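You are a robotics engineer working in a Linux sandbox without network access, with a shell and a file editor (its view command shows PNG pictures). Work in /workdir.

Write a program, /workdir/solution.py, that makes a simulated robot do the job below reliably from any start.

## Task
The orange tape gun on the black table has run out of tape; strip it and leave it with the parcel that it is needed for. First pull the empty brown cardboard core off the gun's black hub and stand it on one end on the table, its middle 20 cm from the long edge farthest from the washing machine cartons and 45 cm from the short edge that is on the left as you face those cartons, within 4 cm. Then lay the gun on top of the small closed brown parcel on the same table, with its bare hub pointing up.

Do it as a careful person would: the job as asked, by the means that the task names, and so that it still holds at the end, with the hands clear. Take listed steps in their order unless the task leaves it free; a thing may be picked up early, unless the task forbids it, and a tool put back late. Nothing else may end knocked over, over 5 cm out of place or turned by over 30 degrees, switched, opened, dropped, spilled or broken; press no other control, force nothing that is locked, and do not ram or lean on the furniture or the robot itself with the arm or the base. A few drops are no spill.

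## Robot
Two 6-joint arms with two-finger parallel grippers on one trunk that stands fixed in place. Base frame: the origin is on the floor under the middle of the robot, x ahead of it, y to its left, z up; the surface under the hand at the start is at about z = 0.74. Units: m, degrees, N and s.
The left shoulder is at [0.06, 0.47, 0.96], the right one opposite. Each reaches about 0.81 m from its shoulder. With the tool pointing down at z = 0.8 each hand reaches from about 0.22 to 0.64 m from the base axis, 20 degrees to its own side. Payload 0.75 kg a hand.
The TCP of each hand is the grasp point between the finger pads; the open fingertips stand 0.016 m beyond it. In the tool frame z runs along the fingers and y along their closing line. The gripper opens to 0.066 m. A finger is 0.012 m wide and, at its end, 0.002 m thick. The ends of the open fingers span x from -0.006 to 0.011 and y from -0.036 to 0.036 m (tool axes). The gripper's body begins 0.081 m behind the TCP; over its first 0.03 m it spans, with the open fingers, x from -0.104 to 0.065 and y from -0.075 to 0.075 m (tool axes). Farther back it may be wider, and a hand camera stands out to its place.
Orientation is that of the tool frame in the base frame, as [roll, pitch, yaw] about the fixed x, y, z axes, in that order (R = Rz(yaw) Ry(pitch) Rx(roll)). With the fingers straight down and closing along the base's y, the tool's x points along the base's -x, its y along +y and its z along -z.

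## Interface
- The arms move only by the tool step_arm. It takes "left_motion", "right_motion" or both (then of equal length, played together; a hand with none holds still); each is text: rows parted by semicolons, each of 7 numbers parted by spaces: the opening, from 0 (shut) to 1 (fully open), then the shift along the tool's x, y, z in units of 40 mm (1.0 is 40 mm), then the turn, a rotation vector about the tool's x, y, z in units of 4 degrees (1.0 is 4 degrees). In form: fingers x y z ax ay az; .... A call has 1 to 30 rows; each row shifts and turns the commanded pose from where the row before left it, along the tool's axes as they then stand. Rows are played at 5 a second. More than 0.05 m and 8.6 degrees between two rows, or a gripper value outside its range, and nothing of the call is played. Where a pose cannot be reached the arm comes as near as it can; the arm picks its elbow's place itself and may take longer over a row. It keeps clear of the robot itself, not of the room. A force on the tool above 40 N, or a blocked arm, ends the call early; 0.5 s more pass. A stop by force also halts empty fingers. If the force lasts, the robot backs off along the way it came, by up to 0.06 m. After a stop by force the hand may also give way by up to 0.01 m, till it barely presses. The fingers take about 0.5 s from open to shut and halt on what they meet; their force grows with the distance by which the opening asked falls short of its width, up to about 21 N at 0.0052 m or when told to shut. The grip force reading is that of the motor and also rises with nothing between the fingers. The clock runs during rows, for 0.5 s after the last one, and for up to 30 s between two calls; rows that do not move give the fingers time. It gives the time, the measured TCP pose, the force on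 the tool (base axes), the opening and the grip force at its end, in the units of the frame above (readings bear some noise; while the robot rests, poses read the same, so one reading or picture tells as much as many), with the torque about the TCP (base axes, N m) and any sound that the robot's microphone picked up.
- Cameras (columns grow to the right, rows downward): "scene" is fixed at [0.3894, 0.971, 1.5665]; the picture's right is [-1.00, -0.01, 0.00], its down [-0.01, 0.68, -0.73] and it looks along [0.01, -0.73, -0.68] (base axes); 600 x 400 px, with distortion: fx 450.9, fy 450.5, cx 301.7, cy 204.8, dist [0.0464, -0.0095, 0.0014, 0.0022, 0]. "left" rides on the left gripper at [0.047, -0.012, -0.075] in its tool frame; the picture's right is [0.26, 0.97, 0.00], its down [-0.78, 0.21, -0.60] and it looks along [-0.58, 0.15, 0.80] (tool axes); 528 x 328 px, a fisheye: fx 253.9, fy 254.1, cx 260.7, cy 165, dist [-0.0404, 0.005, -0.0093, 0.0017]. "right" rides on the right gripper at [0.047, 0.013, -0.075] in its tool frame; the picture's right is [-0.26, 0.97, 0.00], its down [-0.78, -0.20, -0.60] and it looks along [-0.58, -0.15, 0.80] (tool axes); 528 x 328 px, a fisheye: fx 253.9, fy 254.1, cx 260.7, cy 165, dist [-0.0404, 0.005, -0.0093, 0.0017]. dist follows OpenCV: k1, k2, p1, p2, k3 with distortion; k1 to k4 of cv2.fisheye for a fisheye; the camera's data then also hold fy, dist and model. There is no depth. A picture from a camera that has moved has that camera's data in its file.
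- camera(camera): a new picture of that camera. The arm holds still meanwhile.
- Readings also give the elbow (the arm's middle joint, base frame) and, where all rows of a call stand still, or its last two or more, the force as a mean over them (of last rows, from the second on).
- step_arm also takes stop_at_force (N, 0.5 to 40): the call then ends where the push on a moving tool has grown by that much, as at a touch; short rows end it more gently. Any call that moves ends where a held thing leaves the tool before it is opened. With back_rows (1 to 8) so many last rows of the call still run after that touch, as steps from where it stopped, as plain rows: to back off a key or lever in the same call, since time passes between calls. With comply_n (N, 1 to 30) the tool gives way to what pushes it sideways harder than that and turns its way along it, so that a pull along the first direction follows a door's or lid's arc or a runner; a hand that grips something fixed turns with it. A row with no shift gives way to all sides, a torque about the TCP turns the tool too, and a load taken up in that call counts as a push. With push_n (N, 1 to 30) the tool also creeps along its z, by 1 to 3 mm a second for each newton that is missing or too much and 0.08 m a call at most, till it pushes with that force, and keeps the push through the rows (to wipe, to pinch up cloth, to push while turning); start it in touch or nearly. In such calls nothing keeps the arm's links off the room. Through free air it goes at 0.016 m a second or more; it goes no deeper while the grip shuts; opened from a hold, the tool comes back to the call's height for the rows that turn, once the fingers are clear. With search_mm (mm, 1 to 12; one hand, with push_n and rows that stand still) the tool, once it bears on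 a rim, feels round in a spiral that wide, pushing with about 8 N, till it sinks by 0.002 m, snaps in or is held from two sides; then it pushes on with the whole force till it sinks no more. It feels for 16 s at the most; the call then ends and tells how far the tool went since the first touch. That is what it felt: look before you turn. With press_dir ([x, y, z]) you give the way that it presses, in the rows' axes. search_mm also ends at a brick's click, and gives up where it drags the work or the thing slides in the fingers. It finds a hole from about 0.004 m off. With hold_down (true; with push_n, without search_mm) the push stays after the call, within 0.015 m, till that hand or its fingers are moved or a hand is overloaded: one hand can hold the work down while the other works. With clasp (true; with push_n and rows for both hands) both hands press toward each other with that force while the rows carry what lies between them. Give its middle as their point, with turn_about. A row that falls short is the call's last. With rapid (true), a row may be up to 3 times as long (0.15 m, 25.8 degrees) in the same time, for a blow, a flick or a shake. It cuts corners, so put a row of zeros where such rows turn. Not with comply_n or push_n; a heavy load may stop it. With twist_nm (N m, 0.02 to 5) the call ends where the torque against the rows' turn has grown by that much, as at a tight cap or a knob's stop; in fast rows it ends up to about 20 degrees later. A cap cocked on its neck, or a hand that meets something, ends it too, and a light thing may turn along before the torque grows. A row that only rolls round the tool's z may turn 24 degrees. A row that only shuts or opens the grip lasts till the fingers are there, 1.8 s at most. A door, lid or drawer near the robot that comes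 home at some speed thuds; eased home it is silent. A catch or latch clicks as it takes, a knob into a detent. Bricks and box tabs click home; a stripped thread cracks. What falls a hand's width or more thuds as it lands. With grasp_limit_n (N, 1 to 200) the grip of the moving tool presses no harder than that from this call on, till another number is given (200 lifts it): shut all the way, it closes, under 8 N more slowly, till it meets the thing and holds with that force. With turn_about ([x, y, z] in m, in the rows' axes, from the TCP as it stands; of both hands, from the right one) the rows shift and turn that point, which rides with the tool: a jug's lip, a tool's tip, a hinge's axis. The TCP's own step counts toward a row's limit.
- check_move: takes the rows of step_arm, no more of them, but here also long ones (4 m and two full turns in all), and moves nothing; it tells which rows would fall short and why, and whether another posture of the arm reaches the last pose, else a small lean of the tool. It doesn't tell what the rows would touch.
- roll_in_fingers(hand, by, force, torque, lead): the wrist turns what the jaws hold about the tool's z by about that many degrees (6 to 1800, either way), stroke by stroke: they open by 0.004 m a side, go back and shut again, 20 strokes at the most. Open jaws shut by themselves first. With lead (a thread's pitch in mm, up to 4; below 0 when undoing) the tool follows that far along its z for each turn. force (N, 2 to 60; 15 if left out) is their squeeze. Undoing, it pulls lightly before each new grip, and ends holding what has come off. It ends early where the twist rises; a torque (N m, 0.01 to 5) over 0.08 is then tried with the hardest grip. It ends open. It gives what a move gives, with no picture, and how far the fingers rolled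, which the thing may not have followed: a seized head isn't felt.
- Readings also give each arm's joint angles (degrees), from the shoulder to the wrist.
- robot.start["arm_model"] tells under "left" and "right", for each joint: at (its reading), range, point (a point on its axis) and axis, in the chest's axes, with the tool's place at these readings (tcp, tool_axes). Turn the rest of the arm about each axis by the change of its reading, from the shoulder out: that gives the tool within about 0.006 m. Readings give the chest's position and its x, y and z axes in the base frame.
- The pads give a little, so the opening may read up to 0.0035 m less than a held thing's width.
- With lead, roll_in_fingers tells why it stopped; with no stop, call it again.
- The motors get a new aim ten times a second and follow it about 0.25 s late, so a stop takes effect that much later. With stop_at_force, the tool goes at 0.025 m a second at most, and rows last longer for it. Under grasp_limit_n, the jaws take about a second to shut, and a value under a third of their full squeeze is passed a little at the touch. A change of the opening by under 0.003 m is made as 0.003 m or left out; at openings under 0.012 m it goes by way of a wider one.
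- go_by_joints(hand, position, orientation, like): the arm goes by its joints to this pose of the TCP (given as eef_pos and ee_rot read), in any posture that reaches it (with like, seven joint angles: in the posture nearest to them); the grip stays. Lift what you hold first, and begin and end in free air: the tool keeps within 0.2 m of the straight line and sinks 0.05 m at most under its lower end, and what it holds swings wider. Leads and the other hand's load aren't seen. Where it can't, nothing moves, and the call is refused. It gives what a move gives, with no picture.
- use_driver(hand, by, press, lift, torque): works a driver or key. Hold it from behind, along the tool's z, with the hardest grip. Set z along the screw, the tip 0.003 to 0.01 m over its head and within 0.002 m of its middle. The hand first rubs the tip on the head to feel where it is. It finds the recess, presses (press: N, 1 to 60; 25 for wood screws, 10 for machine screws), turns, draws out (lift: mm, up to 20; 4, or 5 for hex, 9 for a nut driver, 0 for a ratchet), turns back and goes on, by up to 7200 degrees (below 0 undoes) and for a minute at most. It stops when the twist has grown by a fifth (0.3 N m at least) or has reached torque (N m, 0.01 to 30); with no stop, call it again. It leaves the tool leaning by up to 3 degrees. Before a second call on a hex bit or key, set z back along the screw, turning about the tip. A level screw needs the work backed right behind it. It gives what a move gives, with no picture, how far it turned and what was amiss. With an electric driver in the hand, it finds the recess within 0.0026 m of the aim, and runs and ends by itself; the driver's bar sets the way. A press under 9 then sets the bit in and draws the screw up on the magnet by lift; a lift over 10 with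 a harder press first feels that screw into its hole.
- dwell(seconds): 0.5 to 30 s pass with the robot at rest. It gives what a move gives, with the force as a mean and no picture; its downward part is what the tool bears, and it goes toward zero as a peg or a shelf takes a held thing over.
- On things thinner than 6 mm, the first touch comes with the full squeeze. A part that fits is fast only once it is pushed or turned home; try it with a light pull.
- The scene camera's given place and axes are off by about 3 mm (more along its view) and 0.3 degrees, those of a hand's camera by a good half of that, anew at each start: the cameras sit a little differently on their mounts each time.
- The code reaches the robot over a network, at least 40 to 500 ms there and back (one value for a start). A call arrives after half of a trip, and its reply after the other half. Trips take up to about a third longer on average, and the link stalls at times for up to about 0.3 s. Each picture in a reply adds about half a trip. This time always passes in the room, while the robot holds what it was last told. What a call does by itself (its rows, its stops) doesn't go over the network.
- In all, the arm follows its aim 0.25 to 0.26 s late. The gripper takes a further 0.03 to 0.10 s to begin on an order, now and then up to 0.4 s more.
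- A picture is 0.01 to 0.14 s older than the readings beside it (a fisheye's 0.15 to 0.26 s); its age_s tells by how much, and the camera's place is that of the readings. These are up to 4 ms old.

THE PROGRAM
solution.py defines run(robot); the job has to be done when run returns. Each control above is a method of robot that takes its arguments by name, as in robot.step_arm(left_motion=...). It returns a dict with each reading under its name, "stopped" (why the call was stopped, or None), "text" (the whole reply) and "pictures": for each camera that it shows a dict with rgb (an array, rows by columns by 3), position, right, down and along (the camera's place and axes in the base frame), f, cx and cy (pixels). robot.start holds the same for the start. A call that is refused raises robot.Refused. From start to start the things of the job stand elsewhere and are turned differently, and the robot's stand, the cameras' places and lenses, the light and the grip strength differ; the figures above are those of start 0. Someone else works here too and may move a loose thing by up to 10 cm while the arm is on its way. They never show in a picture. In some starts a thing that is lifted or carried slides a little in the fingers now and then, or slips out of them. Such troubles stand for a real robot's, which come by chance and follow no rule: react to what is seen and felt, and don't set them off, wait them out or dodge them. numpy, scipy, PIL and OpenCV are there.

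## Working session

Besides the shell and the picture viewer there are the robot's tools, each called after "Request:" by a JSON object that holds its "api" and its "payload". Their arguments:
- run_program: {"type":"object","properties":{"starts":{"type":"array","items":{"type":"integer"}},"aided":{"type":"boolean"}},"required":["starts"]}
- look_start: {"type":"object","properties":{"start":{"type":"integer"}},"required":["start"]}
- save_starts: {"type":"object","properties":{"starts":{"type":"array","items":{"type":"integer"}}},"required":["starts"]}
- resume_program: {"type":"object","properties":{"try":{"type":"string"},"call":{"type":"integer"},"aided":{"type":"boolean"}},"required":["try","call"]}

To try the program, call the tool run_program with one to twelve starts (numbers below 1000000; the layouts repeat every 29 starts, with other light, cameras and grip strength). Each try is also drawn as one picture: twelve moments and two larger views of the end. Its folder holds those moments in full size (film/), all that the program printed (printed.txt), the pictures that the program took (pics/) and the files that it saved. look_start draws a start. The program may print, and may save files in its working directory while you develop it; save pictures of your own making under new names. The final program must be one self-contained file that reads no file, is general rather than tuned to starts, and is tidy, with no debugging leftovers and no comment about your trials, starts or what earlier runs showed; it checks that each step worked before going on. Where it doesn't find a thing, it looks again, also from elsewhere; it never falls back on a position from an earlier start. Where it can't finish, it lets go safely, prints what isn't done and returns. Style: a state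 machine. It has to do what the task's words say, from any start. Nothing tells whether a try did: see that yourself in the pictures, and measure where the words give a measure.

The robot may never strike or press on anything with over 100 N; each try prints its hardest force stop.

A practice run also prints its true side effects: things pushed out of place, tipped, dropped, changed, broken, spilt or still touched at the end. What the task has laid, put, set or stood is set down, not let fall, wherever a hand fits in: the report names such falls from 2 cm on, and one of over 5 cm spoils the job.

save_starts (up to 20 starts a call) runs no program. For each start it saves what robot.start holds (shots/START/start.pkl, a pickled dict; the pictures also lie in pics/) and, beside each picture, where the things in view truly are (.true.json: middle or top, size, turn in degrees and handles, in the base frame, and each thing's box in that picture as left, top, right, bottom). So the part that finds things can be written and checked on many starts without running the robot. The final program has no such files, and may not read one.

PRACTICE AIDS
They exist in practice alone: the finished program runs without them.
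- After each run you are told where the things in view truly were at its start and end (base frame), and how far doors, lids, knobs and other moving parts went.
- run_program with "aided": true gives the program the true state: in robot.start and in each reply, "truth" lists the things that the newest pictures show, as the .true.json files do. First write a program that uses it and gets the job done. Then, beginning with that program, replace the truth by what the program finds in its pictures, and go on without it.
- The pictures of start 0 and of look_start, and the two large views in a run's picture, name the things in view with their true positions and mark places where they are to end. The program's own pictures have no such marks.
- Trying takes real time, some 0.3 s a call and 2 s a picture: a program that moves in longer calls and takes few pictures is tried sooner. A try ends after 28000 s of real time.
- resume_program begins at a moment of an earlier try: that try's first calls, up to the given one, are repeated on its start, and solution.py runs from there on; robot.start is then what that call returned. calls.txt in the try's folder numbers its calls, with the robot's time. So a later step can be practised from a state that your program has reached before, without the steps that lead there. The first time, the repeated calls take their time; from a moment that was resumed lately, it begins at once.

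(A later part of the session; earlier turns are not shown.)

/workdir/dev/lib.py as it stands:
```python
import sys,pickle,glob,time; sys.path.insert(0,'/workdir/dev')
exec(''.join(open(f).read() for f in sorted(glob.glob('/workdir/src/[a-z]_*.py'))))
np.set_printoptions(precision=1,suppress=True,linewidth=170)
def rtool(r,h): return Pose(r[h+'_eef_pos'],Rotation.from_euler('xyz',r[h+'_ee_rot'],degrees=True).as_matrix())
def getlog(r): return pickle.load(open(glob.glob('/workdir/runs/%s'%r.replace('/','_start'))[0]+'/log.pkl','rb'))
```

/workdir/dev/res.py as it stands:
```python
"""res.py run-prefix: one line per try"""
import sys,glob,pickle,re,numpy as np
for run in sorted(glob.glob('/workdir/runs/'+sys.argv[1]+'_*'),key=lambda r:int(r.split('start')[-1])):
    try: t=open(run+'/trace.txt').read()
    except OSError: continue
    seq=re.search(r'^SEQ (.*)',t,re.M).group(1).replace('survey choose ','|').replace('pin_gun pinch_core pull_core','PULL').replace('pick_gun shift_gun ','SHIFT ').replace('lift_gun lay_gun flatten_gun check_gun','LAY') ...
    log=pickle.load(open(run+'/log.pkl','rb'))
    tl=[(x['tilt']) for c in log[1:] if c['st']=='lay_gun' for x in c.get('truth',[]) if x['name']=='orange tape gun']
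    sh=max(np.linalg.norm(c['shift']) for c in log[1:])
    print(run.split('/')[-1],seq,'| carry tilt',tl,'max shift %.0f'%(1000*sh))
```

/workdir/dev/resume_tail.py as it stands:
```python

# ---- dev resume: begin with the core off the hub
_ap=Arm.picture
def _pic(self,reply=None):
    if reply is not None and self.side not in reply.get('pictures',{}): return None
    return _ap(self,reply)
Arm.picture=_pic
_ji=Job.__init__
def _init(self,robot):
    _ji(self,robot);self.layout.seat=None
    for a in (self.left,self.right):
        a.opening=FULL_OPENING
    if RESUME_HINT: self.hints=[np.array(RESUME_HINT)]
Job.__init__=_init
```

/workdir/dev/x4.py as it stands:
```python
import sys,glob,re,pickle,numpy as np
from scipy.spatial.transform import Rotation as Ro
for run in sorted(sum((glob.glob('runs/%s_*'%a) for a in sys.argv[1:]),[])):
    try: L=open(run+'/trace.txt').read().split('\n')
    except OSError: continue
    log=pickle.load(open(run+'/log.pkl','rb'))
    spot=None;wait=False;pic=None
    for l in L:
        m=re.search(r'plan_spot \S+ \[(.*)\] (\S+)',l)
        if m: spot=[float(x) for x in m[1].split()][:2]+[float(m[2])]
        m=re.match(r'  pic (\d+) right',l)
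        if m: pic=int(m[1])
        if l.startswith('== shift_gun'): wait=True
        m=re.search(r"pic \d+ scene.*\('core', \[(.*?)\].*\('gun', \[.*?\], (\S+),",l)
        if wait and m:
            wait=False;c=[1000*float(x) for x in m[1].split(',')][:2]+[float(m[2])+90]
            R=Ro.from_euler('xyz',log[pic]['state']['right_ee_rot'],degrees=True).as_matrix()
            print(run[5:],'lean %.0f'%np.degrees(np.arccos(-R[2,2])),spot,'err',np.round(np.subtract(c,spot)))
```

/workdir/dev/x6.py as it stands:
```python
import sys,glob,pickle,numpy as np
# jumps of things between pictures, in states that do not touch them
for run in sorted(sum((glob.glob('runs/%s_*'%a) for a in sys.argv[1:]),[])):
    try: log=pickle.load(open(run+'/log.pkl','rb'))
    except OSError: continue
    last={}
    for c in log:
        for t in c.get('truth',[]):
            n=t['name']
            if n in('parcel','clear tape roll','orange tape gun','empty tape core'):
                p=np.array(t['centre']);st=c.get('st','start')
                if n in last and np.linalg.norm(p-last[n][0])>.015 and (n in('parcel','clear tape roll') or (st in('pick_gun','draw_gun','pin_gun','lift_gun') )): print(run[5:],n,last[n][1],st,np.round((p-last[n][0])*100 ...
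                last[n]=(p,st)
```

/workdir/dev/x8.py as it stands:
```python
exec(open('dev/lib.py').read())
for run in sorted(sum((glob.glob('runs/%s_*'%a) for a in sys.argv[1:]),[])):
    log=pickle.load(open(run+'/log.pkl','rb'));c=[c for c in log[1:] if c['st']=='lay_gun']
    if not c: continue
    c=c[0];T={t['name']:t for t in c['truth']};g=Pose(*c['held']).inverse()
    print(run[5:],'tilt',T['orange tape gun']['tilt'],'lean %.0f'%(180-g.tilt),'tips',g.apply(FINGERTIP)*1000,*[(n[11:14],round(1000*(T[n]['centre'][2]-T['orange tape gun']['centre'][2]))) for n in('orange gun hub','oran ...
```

```bash
cd /workdir; python3 dev/res.py 036 | sed 's/pin_gun pinch_core ease_core pull_core stand_core/PULL/' | cut -c1-170; python3 dev/x8.py 035 036; python3 dev/x4.py 036; grep -h "PEEK" runs/036_start98/trace.txt | cut -c1-120; grep -E "spot_risk|plan_spot" runs/036_start98/trace.txt; python3 dev/x6.py 036
```

```text
036_start93 |SHIFT |PULL |LAY |finish | carry tilt [7] max shift 22
036_start98 |SHIFT |PULL |LAY |pick_core stand_core |finish | carry tilt [7, 7, 6] max shift 10
036_start100 |draw_gun |SHIFT |PULL |LAY |finish | carry tilt [11] max shift 18
036_start101 |SHIFT |pin_gun pinch_core ease_core! survey search choose PULL |LAY |finish | carry tilt [23] max shift 15
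036_start106 |SHIFT |PULL |LAY |finish | carry tilt [3] max shift 9
036_start107 |SHIFT |PULL |LAY |finish | carry tilt [4] max shift 16
036_start109 |SHIFT |PULL |LAY |finish | carry tilt [3] max shift 9
036_start110 |SHIFT |PULL |LAY |finish | carry tilt [2] max shift 12
036_start112 |SHIFT |PULL |LAY |finish | carry tilt [1] max shift 17
036_start113 |draw_gun |PULL |LAY |finish | carry tilt [8] max shift 8
035_start67 tilt 26 lean 25 tips [ 85.4 -20.   59. ] ('hub', 39) ('wip', 28)
035_start74 tilt 7 lean 45 tips [ 86.5 -25.   60. ] ('hub', 5) ('wip', 9)
036_start100 tilt 11 lean 52 tips [ 88.5 -26.7  59.9] ('hub', 10) ('wip', 20)
036_start101 tilt 23 lean 46 tips [ 87.1 -26.   60.9] ('hub', 33) ('wip', 15)
036_start106 tilt 3 lean 35 tips [ 84.9 -23.6  60.6] ('hub', -2) ('wip', 6)
036_start107 tilt 4 lean 35 tips [ 86.4 -22.9  60.4] ('hub', 2) ('wip', 7)
036_start109 tilt 3 lean 35 tips [ 85.4 -21.7  58.1] ('hub', -2) ('wip', 7)
036_start110 tilt 2 lean 45 tips [ 86.7 -25.2  61.4] ('hub', -1) ('wip', 4)
036_start112 tilt 1 lean 45 tips [ 87.3 -22.6  58.7] ('hub', -4) ('wip', 1)
036_start113 tilt 8 lean 35 tips [ 86.7 -23.2  60.9] ('hub', 7) ('wip', 15)
036_start93 tilt 7 lean 35 tips [ 86.7 -22.   59.6] ('hub', 6) ('wip', 13)
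036_start98 tilt 7 lean 25 tips [ 87.4 -20.8  58.1] ('hub', 5) ('wip', 12)
036_start100 lean 42 [330.0, -20.0, -15.0] err [10.  2. -3.]
036_start101 lean 44 [330.0, 0.0, 0.0] err [ 5.  4. -2.]
036_start106 lean 32 [310.0, -40.0, 0.0] err [-11.   8.   1.]
036_start107 lean 15 [270.0, -60.0, 0.0] err [-8. 12. -5.]
036_start109 lean 15 [270.0, -80.0, 0.0] err [-8. -1.  6.]
036_start110 lean 12 [270.0, -80.0, -15.0] err [-3.  3. -1.]
036_start112 lean 31 [310.0, -20.0, 0.0] err [-2.  0.  2.]
036_start93 lean 12 [250.0, -60.0, -15.0] err [-4.  7. -4.]
036_start98 lean 3 [250.0, -100.0, 15.0] err [-3.  1.  0.]
     PEEK held [(' gun', [343, -112, 790], -76.0, 1), (' hub', [246, -99, 787], None, None)]
     PEEK before [(' gun', [348, -111, 783], -75.0, 5), (' hub', [251, -99, 785], None, None)]
     PEEK after [(' gun', [344, -113, 782], -75.0, 0), (' hub', [247, -100, 777], None, None)]
     PEEK before [(' gun', [558, 156, 902], -27.0, 0), (' hub', [483, 93, 897], None, None)]
     PEEK after [(' gun', [558, 155, 902], -27.0, 0), (' hub', [483, 93, 897], None, None)]
     spot_risk 35.81
     plan_spot 1.10 [ 250. -100.  740.] 15
     spot_risk 0.73
     plan_spot 1.17 [ 250.  -100.   740.7] 15
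     spot_risk 0.22
036_start98 empty tape core lift_gun lift_gun [69. 28.  0.]
```

```bash
cd /workdir && cat dev/build.sh && dev/build.sh final && wc -l solution.py && awk 'length>120' solution.py | wc -l && grep -nE "open\(|pickle|truth|print\(|TODO|debug|trial|start [0-9]" solution.py | head -30
```

```text
#!/bin/sh
cd /workdir
if [ "$1" = final ]; then cat src/[a-z]_*.py > solution.py; else cat src/[a-z]_*.py dev/tail.py > solution.py; fi
if [ "$1" = resume ]; then cat dev/resume_tail.py >> solution.py; echo "RESUME_HINT=${2:-None}" >> solution.py; fi
python3 -c "import solution" && echo built
built
1693 solution.py
0
1675:            print("Not done: the core does not stand on its place.")
1677:            print("Not done: the gun does not lie flat on the parcel.")
1686:            print(f"Setback in {state}: {trouble}")
1689:            print("Done: the core stands on its place and the gun lies on the parcel.")
```

```bash
cd /workdir && cat src/f_job.py 2>/dev/null | head -420 || ls src
```

```text
# ---------------------------------------------------------------- the job

PIN_FORCE = 15
DEEPER = 0.016  # by this the core is eased off the hub, to be gripped that much deeper
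STROKE = 0.022
MOST_RISK, MOST_SETBACKS, MOST_STEPS = 5, 20, 100
HOLD_WIDTHS = {"gun": (0.008, 0.017), "core": (0.0015, 0.007)}


class Load(namedtuple("Load", "name arm pose state")):
    """A thing in a hand, with its pose in the tool's axes and the state that carries it."""

    @property
    def held(self):
        low, high = HOLD_WIDTHS[self.name]
        return low < self.arm.width < high

    @property
    def balls(self):
        return self.pose.carry(GUN_BALLS if self.name == "gun" else CORE_BALLS)

    def check(self):
        if not self.held:
            raise Setback(f"the {self.name} is not held")


def feasible(plan, step):
    """What a plan holds beside its risk, if that is not too high."""
    if plan[0] > MOST_RISK:
        raise Setback(f"there is no room to {step}")
    return plan[1:] if len(plan) > 2 else plan[1]


class Job:
    """The state machine. A state is a method that does one step, checks it and names the next."""

    def __init__(self, robot):
        self.robot = robot
        readings = dict(robot.start)
        self.left, self.right = Arm(robot, "left", readings), Arm(robot, "right", readings)
        self.layout = Layout(self.left, self.right)
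        self.scene_shift = np.zeros(3)  # from the scene camera's frame to that of the hands
        self.doubted_shift = np.zeros(3)
        self.missing = []
        self.hints = []  # where a fallen core may be
        self.load = self.grip = self.way = None

    # ------------------------------------------------------------ looking over the table

    def scene_picture(self):
        picture = Picture(self.robot.camera(camera="scene")["pictures"]["scene"])
        picture.camera = picture.camera.shifted(self.scene_shift)
        picture.mask_balls(np.vstack([self.left.balls(), self.right.balls()]))
        return picture

    def gun_shapes(self):
        shape = gun_shape(self.layout.seat)
        return shape, shape.resting(TIPPED)

    def on_table(self, picture, shapes):
        return best_of(picture.locate(shape, self.layout.table.p, np.divide(TABLE_SIZE, 2)) for shape in shapes)

    def find_table(self, picture):
        if not self.layout.table:
            sighting = picture.locate(TABLE, [0.6, 0, TABLE_Z], [0.25, 0.35])
            self.layout.table = picture.grounded(sighting, TABLE_Z) if sighting.good else None
        return self.layout.table

    def find_roll(self, picture):
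        roll = self.on_table(picture, [ROLL])
        if roll.good:
            self.layout.roll = picture.grounded(roll, self.layout.table.p[2])

    def find_parcel(self, picture):
        layout = self.layout
        self.find_roll(picture)
        parcel = layout.parcel and picture.relocate(PARCEL, layout.parcel, 0.15)
        if not (parcel and parcel.good):
            parcel = self.on_table(picture, [PARCEL])
        if parcel.good:
            layout.parcel = picture.grounded(parcel, layout.table.p[2])
        return parcel.good

    def find_gun(self, picture):
        layout, shapes = self.layout, self.gun_shapes()
        above = best_of(picture.locate(shape, layout.lid.p, 0.14) for shape in shapes)
        picture.mask_hull(layout.parcel.apply(PARCEL_CORNERS[4:]))
        gun = best_of([above, self.on_table(picture, shapes)])
        if gun.good:
            layout.gun = picture.grounded(gun, (layout.lid if gun is above else layout.table).p[2])
            layout.gun_laid &= gun is above and layout.inset(layout.gun.apply(GUN_MIDDLE)) > 0.02
        return gun.good

    def find_core(self, picture):
        """Finds a core that has been pulled at. Of one that has fallen, the scene camera gives a hint."""
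        layout = self.layout
        if layout.seat is not None:
            return True
        if not layout.roll:
            self.find_roll(picture)
        self.mask_roll(picture)
        if layout.core_stands and not picture.fisheye:
            sighting = picture.relocate(CORE, layout.core, 0.12)
            if sighting.good:
                self.update_core(sighting.pose)
                return True
        picture.mask_hull(layout.parcel.apply(PARCEL_CORNERS))
        if not picture.fisheye:
            self.hints += picture.tan_spots(layout.table.apply(TABLE_SPOTS), 1)
            return False
        sighting = picture.locate_tube(layout.table, layout.gun, picture.camera.p, 0.3)
        if not sighting.good:
            return False
        core = end_up(sighting.pose)
        x, y, z = core.p - layout.gun.p
        if core.tilt < 15 and math.hypot(x, y) < 0.04 and 0 < z + 0.02 < PULL_HEIGHT:
            layout.seat, layout.core = max(z, CORE_SEAT), None
        elif core.tilt < 12 and core.p[2] < layout.table.p[2] + 0.025:
            self.update_core(picture.grounded(sighting._replace(pose=core), layout.table.p[2]))
        else:
            self.update_core(core)
        return True

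    def mask_roll(self, picture):
        if self.layout.roll:
            picture.mask_thing(ROLL, self.layout.roll)

    def update_core(self, core):
        layout = self.layout
        known, layout.core = layout.core, core
        layout.core_stood = (layout.core_stood and layout.core_stands
                             and core.distance(layout.goal) < 0.036 and core.distance(known) < 0.02)

    def find_missing(self, picture):
        """Strikes off the missing things that a picture shows; each helps to find the next."""
        while self.missing and getattr(self, "find_" + self.missing[0])(picture):
            self.missing.pop(0)
        return not self.missing

    def things_moved(self):
        """Follows the parcel, the roll and a standing core till they rest; tells if any has moved."""
        layout, moved = self.layout, False
        for _ in range(5):
            picture, resting_now = self.scene_picture(), True
            carried = self.load and self.load.name == "gun"
            picture.mask_thing(BARE_GUN, self.load.arm.tool * self.load.pose if carried else layout.gun)
            for shape in (PARCEL, ROLL, CORE):
                pose = getattr(layout, shape.name)
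                if not pose or (shape is CORE and not layout.core_stands):
                    continue
                if shape is CORE:
                    self.mask_roll(picture)
                sighting = picture.relocate(shape, pose, 0.12)
                if sighting.good and sighting.seen > 0.4 and sighting.pose.distance(pose) > 0.012:
                    resting_now = False
                    if shape is CORE:
                        self.update_core(sighting.pose)
                    setattr(layout, shape.name, sighting.pose)
            if resting_now:
                break
            moved = True
        return moved

    # ------------------------------------------------------------ looking from close by

    @staticmethod
    def sight(arm, find):
        """What find makes out in a hand's picture, from a second place if need be."""
        sighting = find(arm.picture())
        if not sighting.good:
            arm.move(arm.tool * Pose([0.025, 0, -0.02]))
            sighting = find(arm.picture())
        if not sighting.good:
            raise Setback(f"the {sighting.shape.name} is not where it was")
        return sighting

    def sight_gun(self, arm):
        """Finds the gun from a hand, and from how it rests, how that hand truly leans."""
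        layout, shapes = self.layout, self.gun_shapes()
        floor = layout.lid if layout.gun_on_parcel else layout.table
        middle = np.r_[layout.gun.apply(GUN_MIDDLE)[:2], floor.p[2]]

        def find(picture):
            for reach, swing in ((0.035, 15), (0.12, 40)):
                yaws = layout.gun.yaw + np.arange(-swing, swing + 1, 5)
                sighting = best_of(picture.locate(shape, middle, reach, yaws) for shape in shapes)
                if sighting.good:
                    return sighting
            return picture.track(shapes[0], layout.gun, 4.0)

        gun = self.sight(arm, find).pose
        level = min((gun * shape.rest.inverse() for shape in shapes), key=lambda pose: pose.tilt)
        arm.lean = level.righting @ arm.lean
        layout.gun = gun.turned(level.righting, arm.tool.p)

    def sight_core(self, arm, pose):
        """Finds a core in any pose near the given one, whose top end and spin it keeps."""
        layout = self.layout

        def find(picture):
            sighting = best_of([picture.track(CORE, pose, 4.0), picture.track(TUBE, pose, 10.0)])
            return sighting if sighting.good else picture.locate_tube(layout.table, layout.gun, pose.p, 0.15)

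        core = end_up(self.sight(arm, find).pose, pose.R[:, 2])
        return Pose(core.p, least_turn(pose.R[:, 2], core.R[:, 2]) @ pose.R)

    def core_slid(self):
        """Looks at the core in the hand, and tells whether it has slid or turned in the fingers."""
        load = self.load
        picture, tool = load.arm.picture(), load.arm.tool
        guesses = (load.pose.turned(turn([0, angle, 0]), FINGERTIP).shifted([0, 0, slide])
                   for angle in range(-45, 46, 15) for slide in (0, 0.012))
        sighting = best_of(picture.refine(TUBE, tool * guess, 10.0) for guess in guesses)
        seen = tool.inverse() * sighting.pose
        pose = Pose(seen.p, least_turn(load.pose.R[:, 2], seen.R[:, 2]) @ load.pose.R)
        if not sighting.good or (pose.angle(load.pose) < 12 and abs(pose.p[2] - load.pose.p[2]) < 0.006):
            return False
        self.load = load._replace(pose=pose)
        return True

    def tie_frames(self, shift):
        """Takes up a thing's shift from the scene camera's frame to a hand's.

        A large shift is taken for a move of the thing itself, unless it shows a second time.
        """
        whole = self.scene_shift + shift
        if min(np.linalg.norm(whole), np.linalg.norm(whole - self.doubted_shift)) > 0.032:
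            self.doubted_shift = whole
            raise Setback("the hand does not find the thing where it was seen")
        self.scene_shift = whole
        for name in ("table", "parcel", "roll", "core"):
            pose = getattr(self.layout, name)
            setattr(self.layout, name, pose and pose.shifted(shift))

    # ------------------------------------------------------------ moving

    def travel(self, arm, target):
        """Takes a hand past the things to a pose; a load is kept low where there is room."""
        layout, tool, load = self.layout, arm.tool, self.load
        other = (self.right if arm is self.left else self.left).balls()
        carries = load is not None and load.arm is arm
        gun = None if carries and load.name == "gun" else layout.gun
        core = layout.core if layout.seat is None else gun and gun.raised(layout.seat)

        def at(share, height):
            pose = tool.toward(target, share)
            return pose.raised(height - pose.p[2])

        top = max(tool.p[2], target.p[2])
        routes = [[]] + [[at(0, top + rise), at(1, top + rise)] for rise in (0, 0.02, 0.04, 0.07, 0.11)]
        routes += [[at(share, tool.p[2]), at(share, target.p[2])] for share in (0.3, 0.45, 0.6, 0.75) * carries]
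        inward = unit((arm.shoulder - tool.p) * [1, 1, 0])
        routes += [[at(0, tool.p[2] + share * (top - tool.p[2])), at(0, top).shifted(drawn * inward)]
                   for share in (0.1, 0.4) for drawn in (0.02, 0.04) * carries]
        paths = [arm.arc(*corners, target) for corners in routes]
        paths += [arm.line(*corners, target, pace=0.012) for corners in routes * carries]
        options = []
        for path, corners in zip(paths, routes * 2):
            tools = [arm.links(joints)[2] for joints in path]
            gaps = []
            for joints, pose in zip(path, tools):
                balls = np.vstack([arm.balls(joints)] + ([pose.carry(load.balls)] if carries else []))
                gaps.append(min(ball_gap(balls, other), layout.gap(balls, gun, core),
                                3 * (layout.over_table(balls) - 0.005)))
            risk = np.mean([closeness(gap - 0.005) for gap in gaps]) + closeness(min(gaps))
            risk += max(joint_strain(joints) + stretch(joints) * arm.laden for joints in path)
            height = np.mean([pose.p[2] for pose in tools]) - top
            options.append((risk + 3 * height + 0.02 * len(corners), path))
        _, path = least(options)
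        # A loaded arm sags, so it goes in short stages that each start from where it has got to.
        for stage in np.array_split(path, math.ceil(len(path) / 6) if carries else 1):
            arm.follow(arm.stairs(stage))

    def park(self):
        for arm in (self.right, self.left):
            if arm.tool.distance(arm.parked) > 0.03 and not (self.load and self.load.arm is arm):
                arm.opening = FULL_OPENING
                if self.layout.parcel:
                    self.travel(arm, arm.parked)
                else:
                    arm.follow(arm.arc(arm.parked))

    def hover(self, arm, grip):
        """Brings a hand over a grip on the gun, and finds the gun from there."""
        arm.opening = FULL_OPENING
        self.travel(arm, self.layout.gun * grip.backed(HOVER))
        self.sight_gun(arm)

    def approach(self, arm, grip):
        """Hovers over the gun; tells whether it and the things around it are still as planned."""
        planned = self.layout.gun
        self.hover(arm, grip)
        gun = self.layout.gun
        if gun.angle(planned) > 10:
            return False
        self.tie_frames(gun.apply(GUN_MIDDLE) - planned.apply(GUN_MIDDLE))
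        return not self.things_moved()

    def descend(self, arm, shape, pose, grip, opening):
        """Comes along the fingers to a grip on a thing, by sight; gives the thing's pose."""
        arm.opening = opening
        arm.settle(pose * grip.backed(0.035), within=0.004)
        sighting = self.sight(arm, lambda picture: picture.track(shape, pose, 4.0 if shape is TUBE else 1.0))
        pose = sighting.pose if shape is TUBE else sighting.righted
        tool = pose * grip
        arm.settle(tool.backed(0.022))
        arm.lower(tool, up=-tool.R[:, 2])
        if arm.tool.distance(tool) > 0.010:
            raise Setback(f"the hand has not got down to the {shape.name}")
        return pose

    def take(self, arm, name, pose, state):
        """Shuts a hand on the thing at a pose, to be carried by a state."""
        self.load = Load(name, arm, arm.tool.inverse() * pose, state)
        arm.set_opening(0)
        self.load.check()

    def take_gun(self, arm, state):
        """Grips the gun by its wall."""
        layout = self.layout
        shape = self.gun_shapes()[int(layout.gun.tilt > 8)]
        layout.gun = self.descend(arm, shape, layout.gun, self.grip, WALL_OPENING)
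        self.take(arm, "gun", layout.gun, state)

    def pull(self, length):
        """Pulls the core straight up, in steps that each make up for the arm's drift."""
        arm = self.left
        start, pin = arm.tool, self.right.tool
        for _ in range(14):
            risen = arm.tool.p[2] - start.p[2]
            if risen > length - 0.004:
                return
            arm.move(start.raised(min(risen + 0.014, length)), pace=0.006)
            self.load.check()
            if self.right.tool.distance(pin) > 0.012:
                raise Setback("the gun is not held down")
        raise Setback("the core does not come off")

    def let_go(self, arm, opening):
        """Opens a hand and takes it up, clear of what it held."""
        if self.load and self.load.arm is arm:
            self.load = None
        arm.set_opening(opening)
        tool = arm.tool
        backs = (tool.raised(0.06).shifted(-back * tool.R[:, 2] * [1, 1, 0]) for back in (0, 0.03, 0.06))
        _, clear = least((arm.strain(pose) + 0.05 * i, pose) for i, pose in enumerate(backs))
        arm.move(clear, pace=0.01)

    # ------------------------------------------------------------ states

    def survey(self):
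        """Clears the scene camera's view and finds everything in it."""
        self.park()
        self.missing = ["table", "parcel", "gun", "core"]
        return "choose" if self.find_missing(self.scene_picture()) else "search"

    def search(self):
        """Looks for what is missing with the hands' cameras."""
        while self.missing == ["core"] and self.hints:
            _, arm, view = self.layout.plan_view(self.hints.pop(0))
            self.travel(arm, view)
            if self.find_missing(arm.picture()):
                return "choose"
            self.park()
        for arm in (self.left, self.right):
            for lookout in arm.lookouts:
                arm.follow(arm.arc(lookout))
                if self.find_missing(arm.picture()):
                    return "choose"
            self.park()
        raise Setback(f"the {self.missing[0]} is not found")

    def choose(self):
        """Picks the next step, or a better spot for the gun first."""
        layout, self.hints = self.layout, []
        self.park()
        on_hub = layout.seat is not None
        if not layout.gun_on_parcel:
            risk = layout.spot_risk(layout.gun, layout.lay_risks())
            if risk > 0.6 and (on_hub or layout.core_stands):
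                if on_hub and layout.shift_grip_risk(layout.gun) > 0.5:
                    return "draw_gun"
                spot_risk, self.grip, self.way = layout.plan_spot()
                if spot_risk < min(risk - 0.3, MOST_RISK):
                    return "pick_gun"
        if not layout.core_stood:
            return "pin_gun" if on_hub else "pick_core"
        return "finish" if layout.gun_laid else "lift_gun"

    def draw_gun(self):
        """Draws a far gun over the table by its core, into the right hand's reach."""
        layout, arm = self.layout, self.right
        grip = feasible(layout.plan_draw_grip(), "reach the gun")
        if not self.approach(arm, grip.raised(layout.seat)):
            return "choose"
        _, shift = layout.plan_draw(grip)
        core = self.descend(arm, CORE, layout.gun.raised(layout.seat), grip, RIM_OPENING)
        self.take(arm, "core", core, None)
        start = arm.tool
        for share in (1 / 3, 2 / 3, 1):
            arm.follow(arm.line(start.shifted(share * shift), pace=0.008))
            self.load.check()
        layout.gun = layout.gun.shifted(shift)
        self.let_go(arm, RIM_OPENING)
        return "survey"

    def pick_gun(self):
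        """Takes the gun with the right hand, to move it to a better spot."""
        if not self.approach(self.right, self.grip):
            return "choose"
        self.take_gun(self.right, "shift_gun")
        return "shift_gun"

    def shift_gun(self):
        """Moves the gun to its spot, just off the table so that it does not trip."""
        layout, arm, grip = self.layout, self.right, self.load.pose.inverse()
        while self.way:
            spot = Pose([*self.way[0].p[:2], layout.gun.p[2]], self.way[0].R)
            tool = (spot * grip).raised(SKIM_HEIGHT)
            arm.follow(arm.line(arm.tool.raised(tool.p[2] - arm.tool.p[2]), tool, pace=0.006))
```

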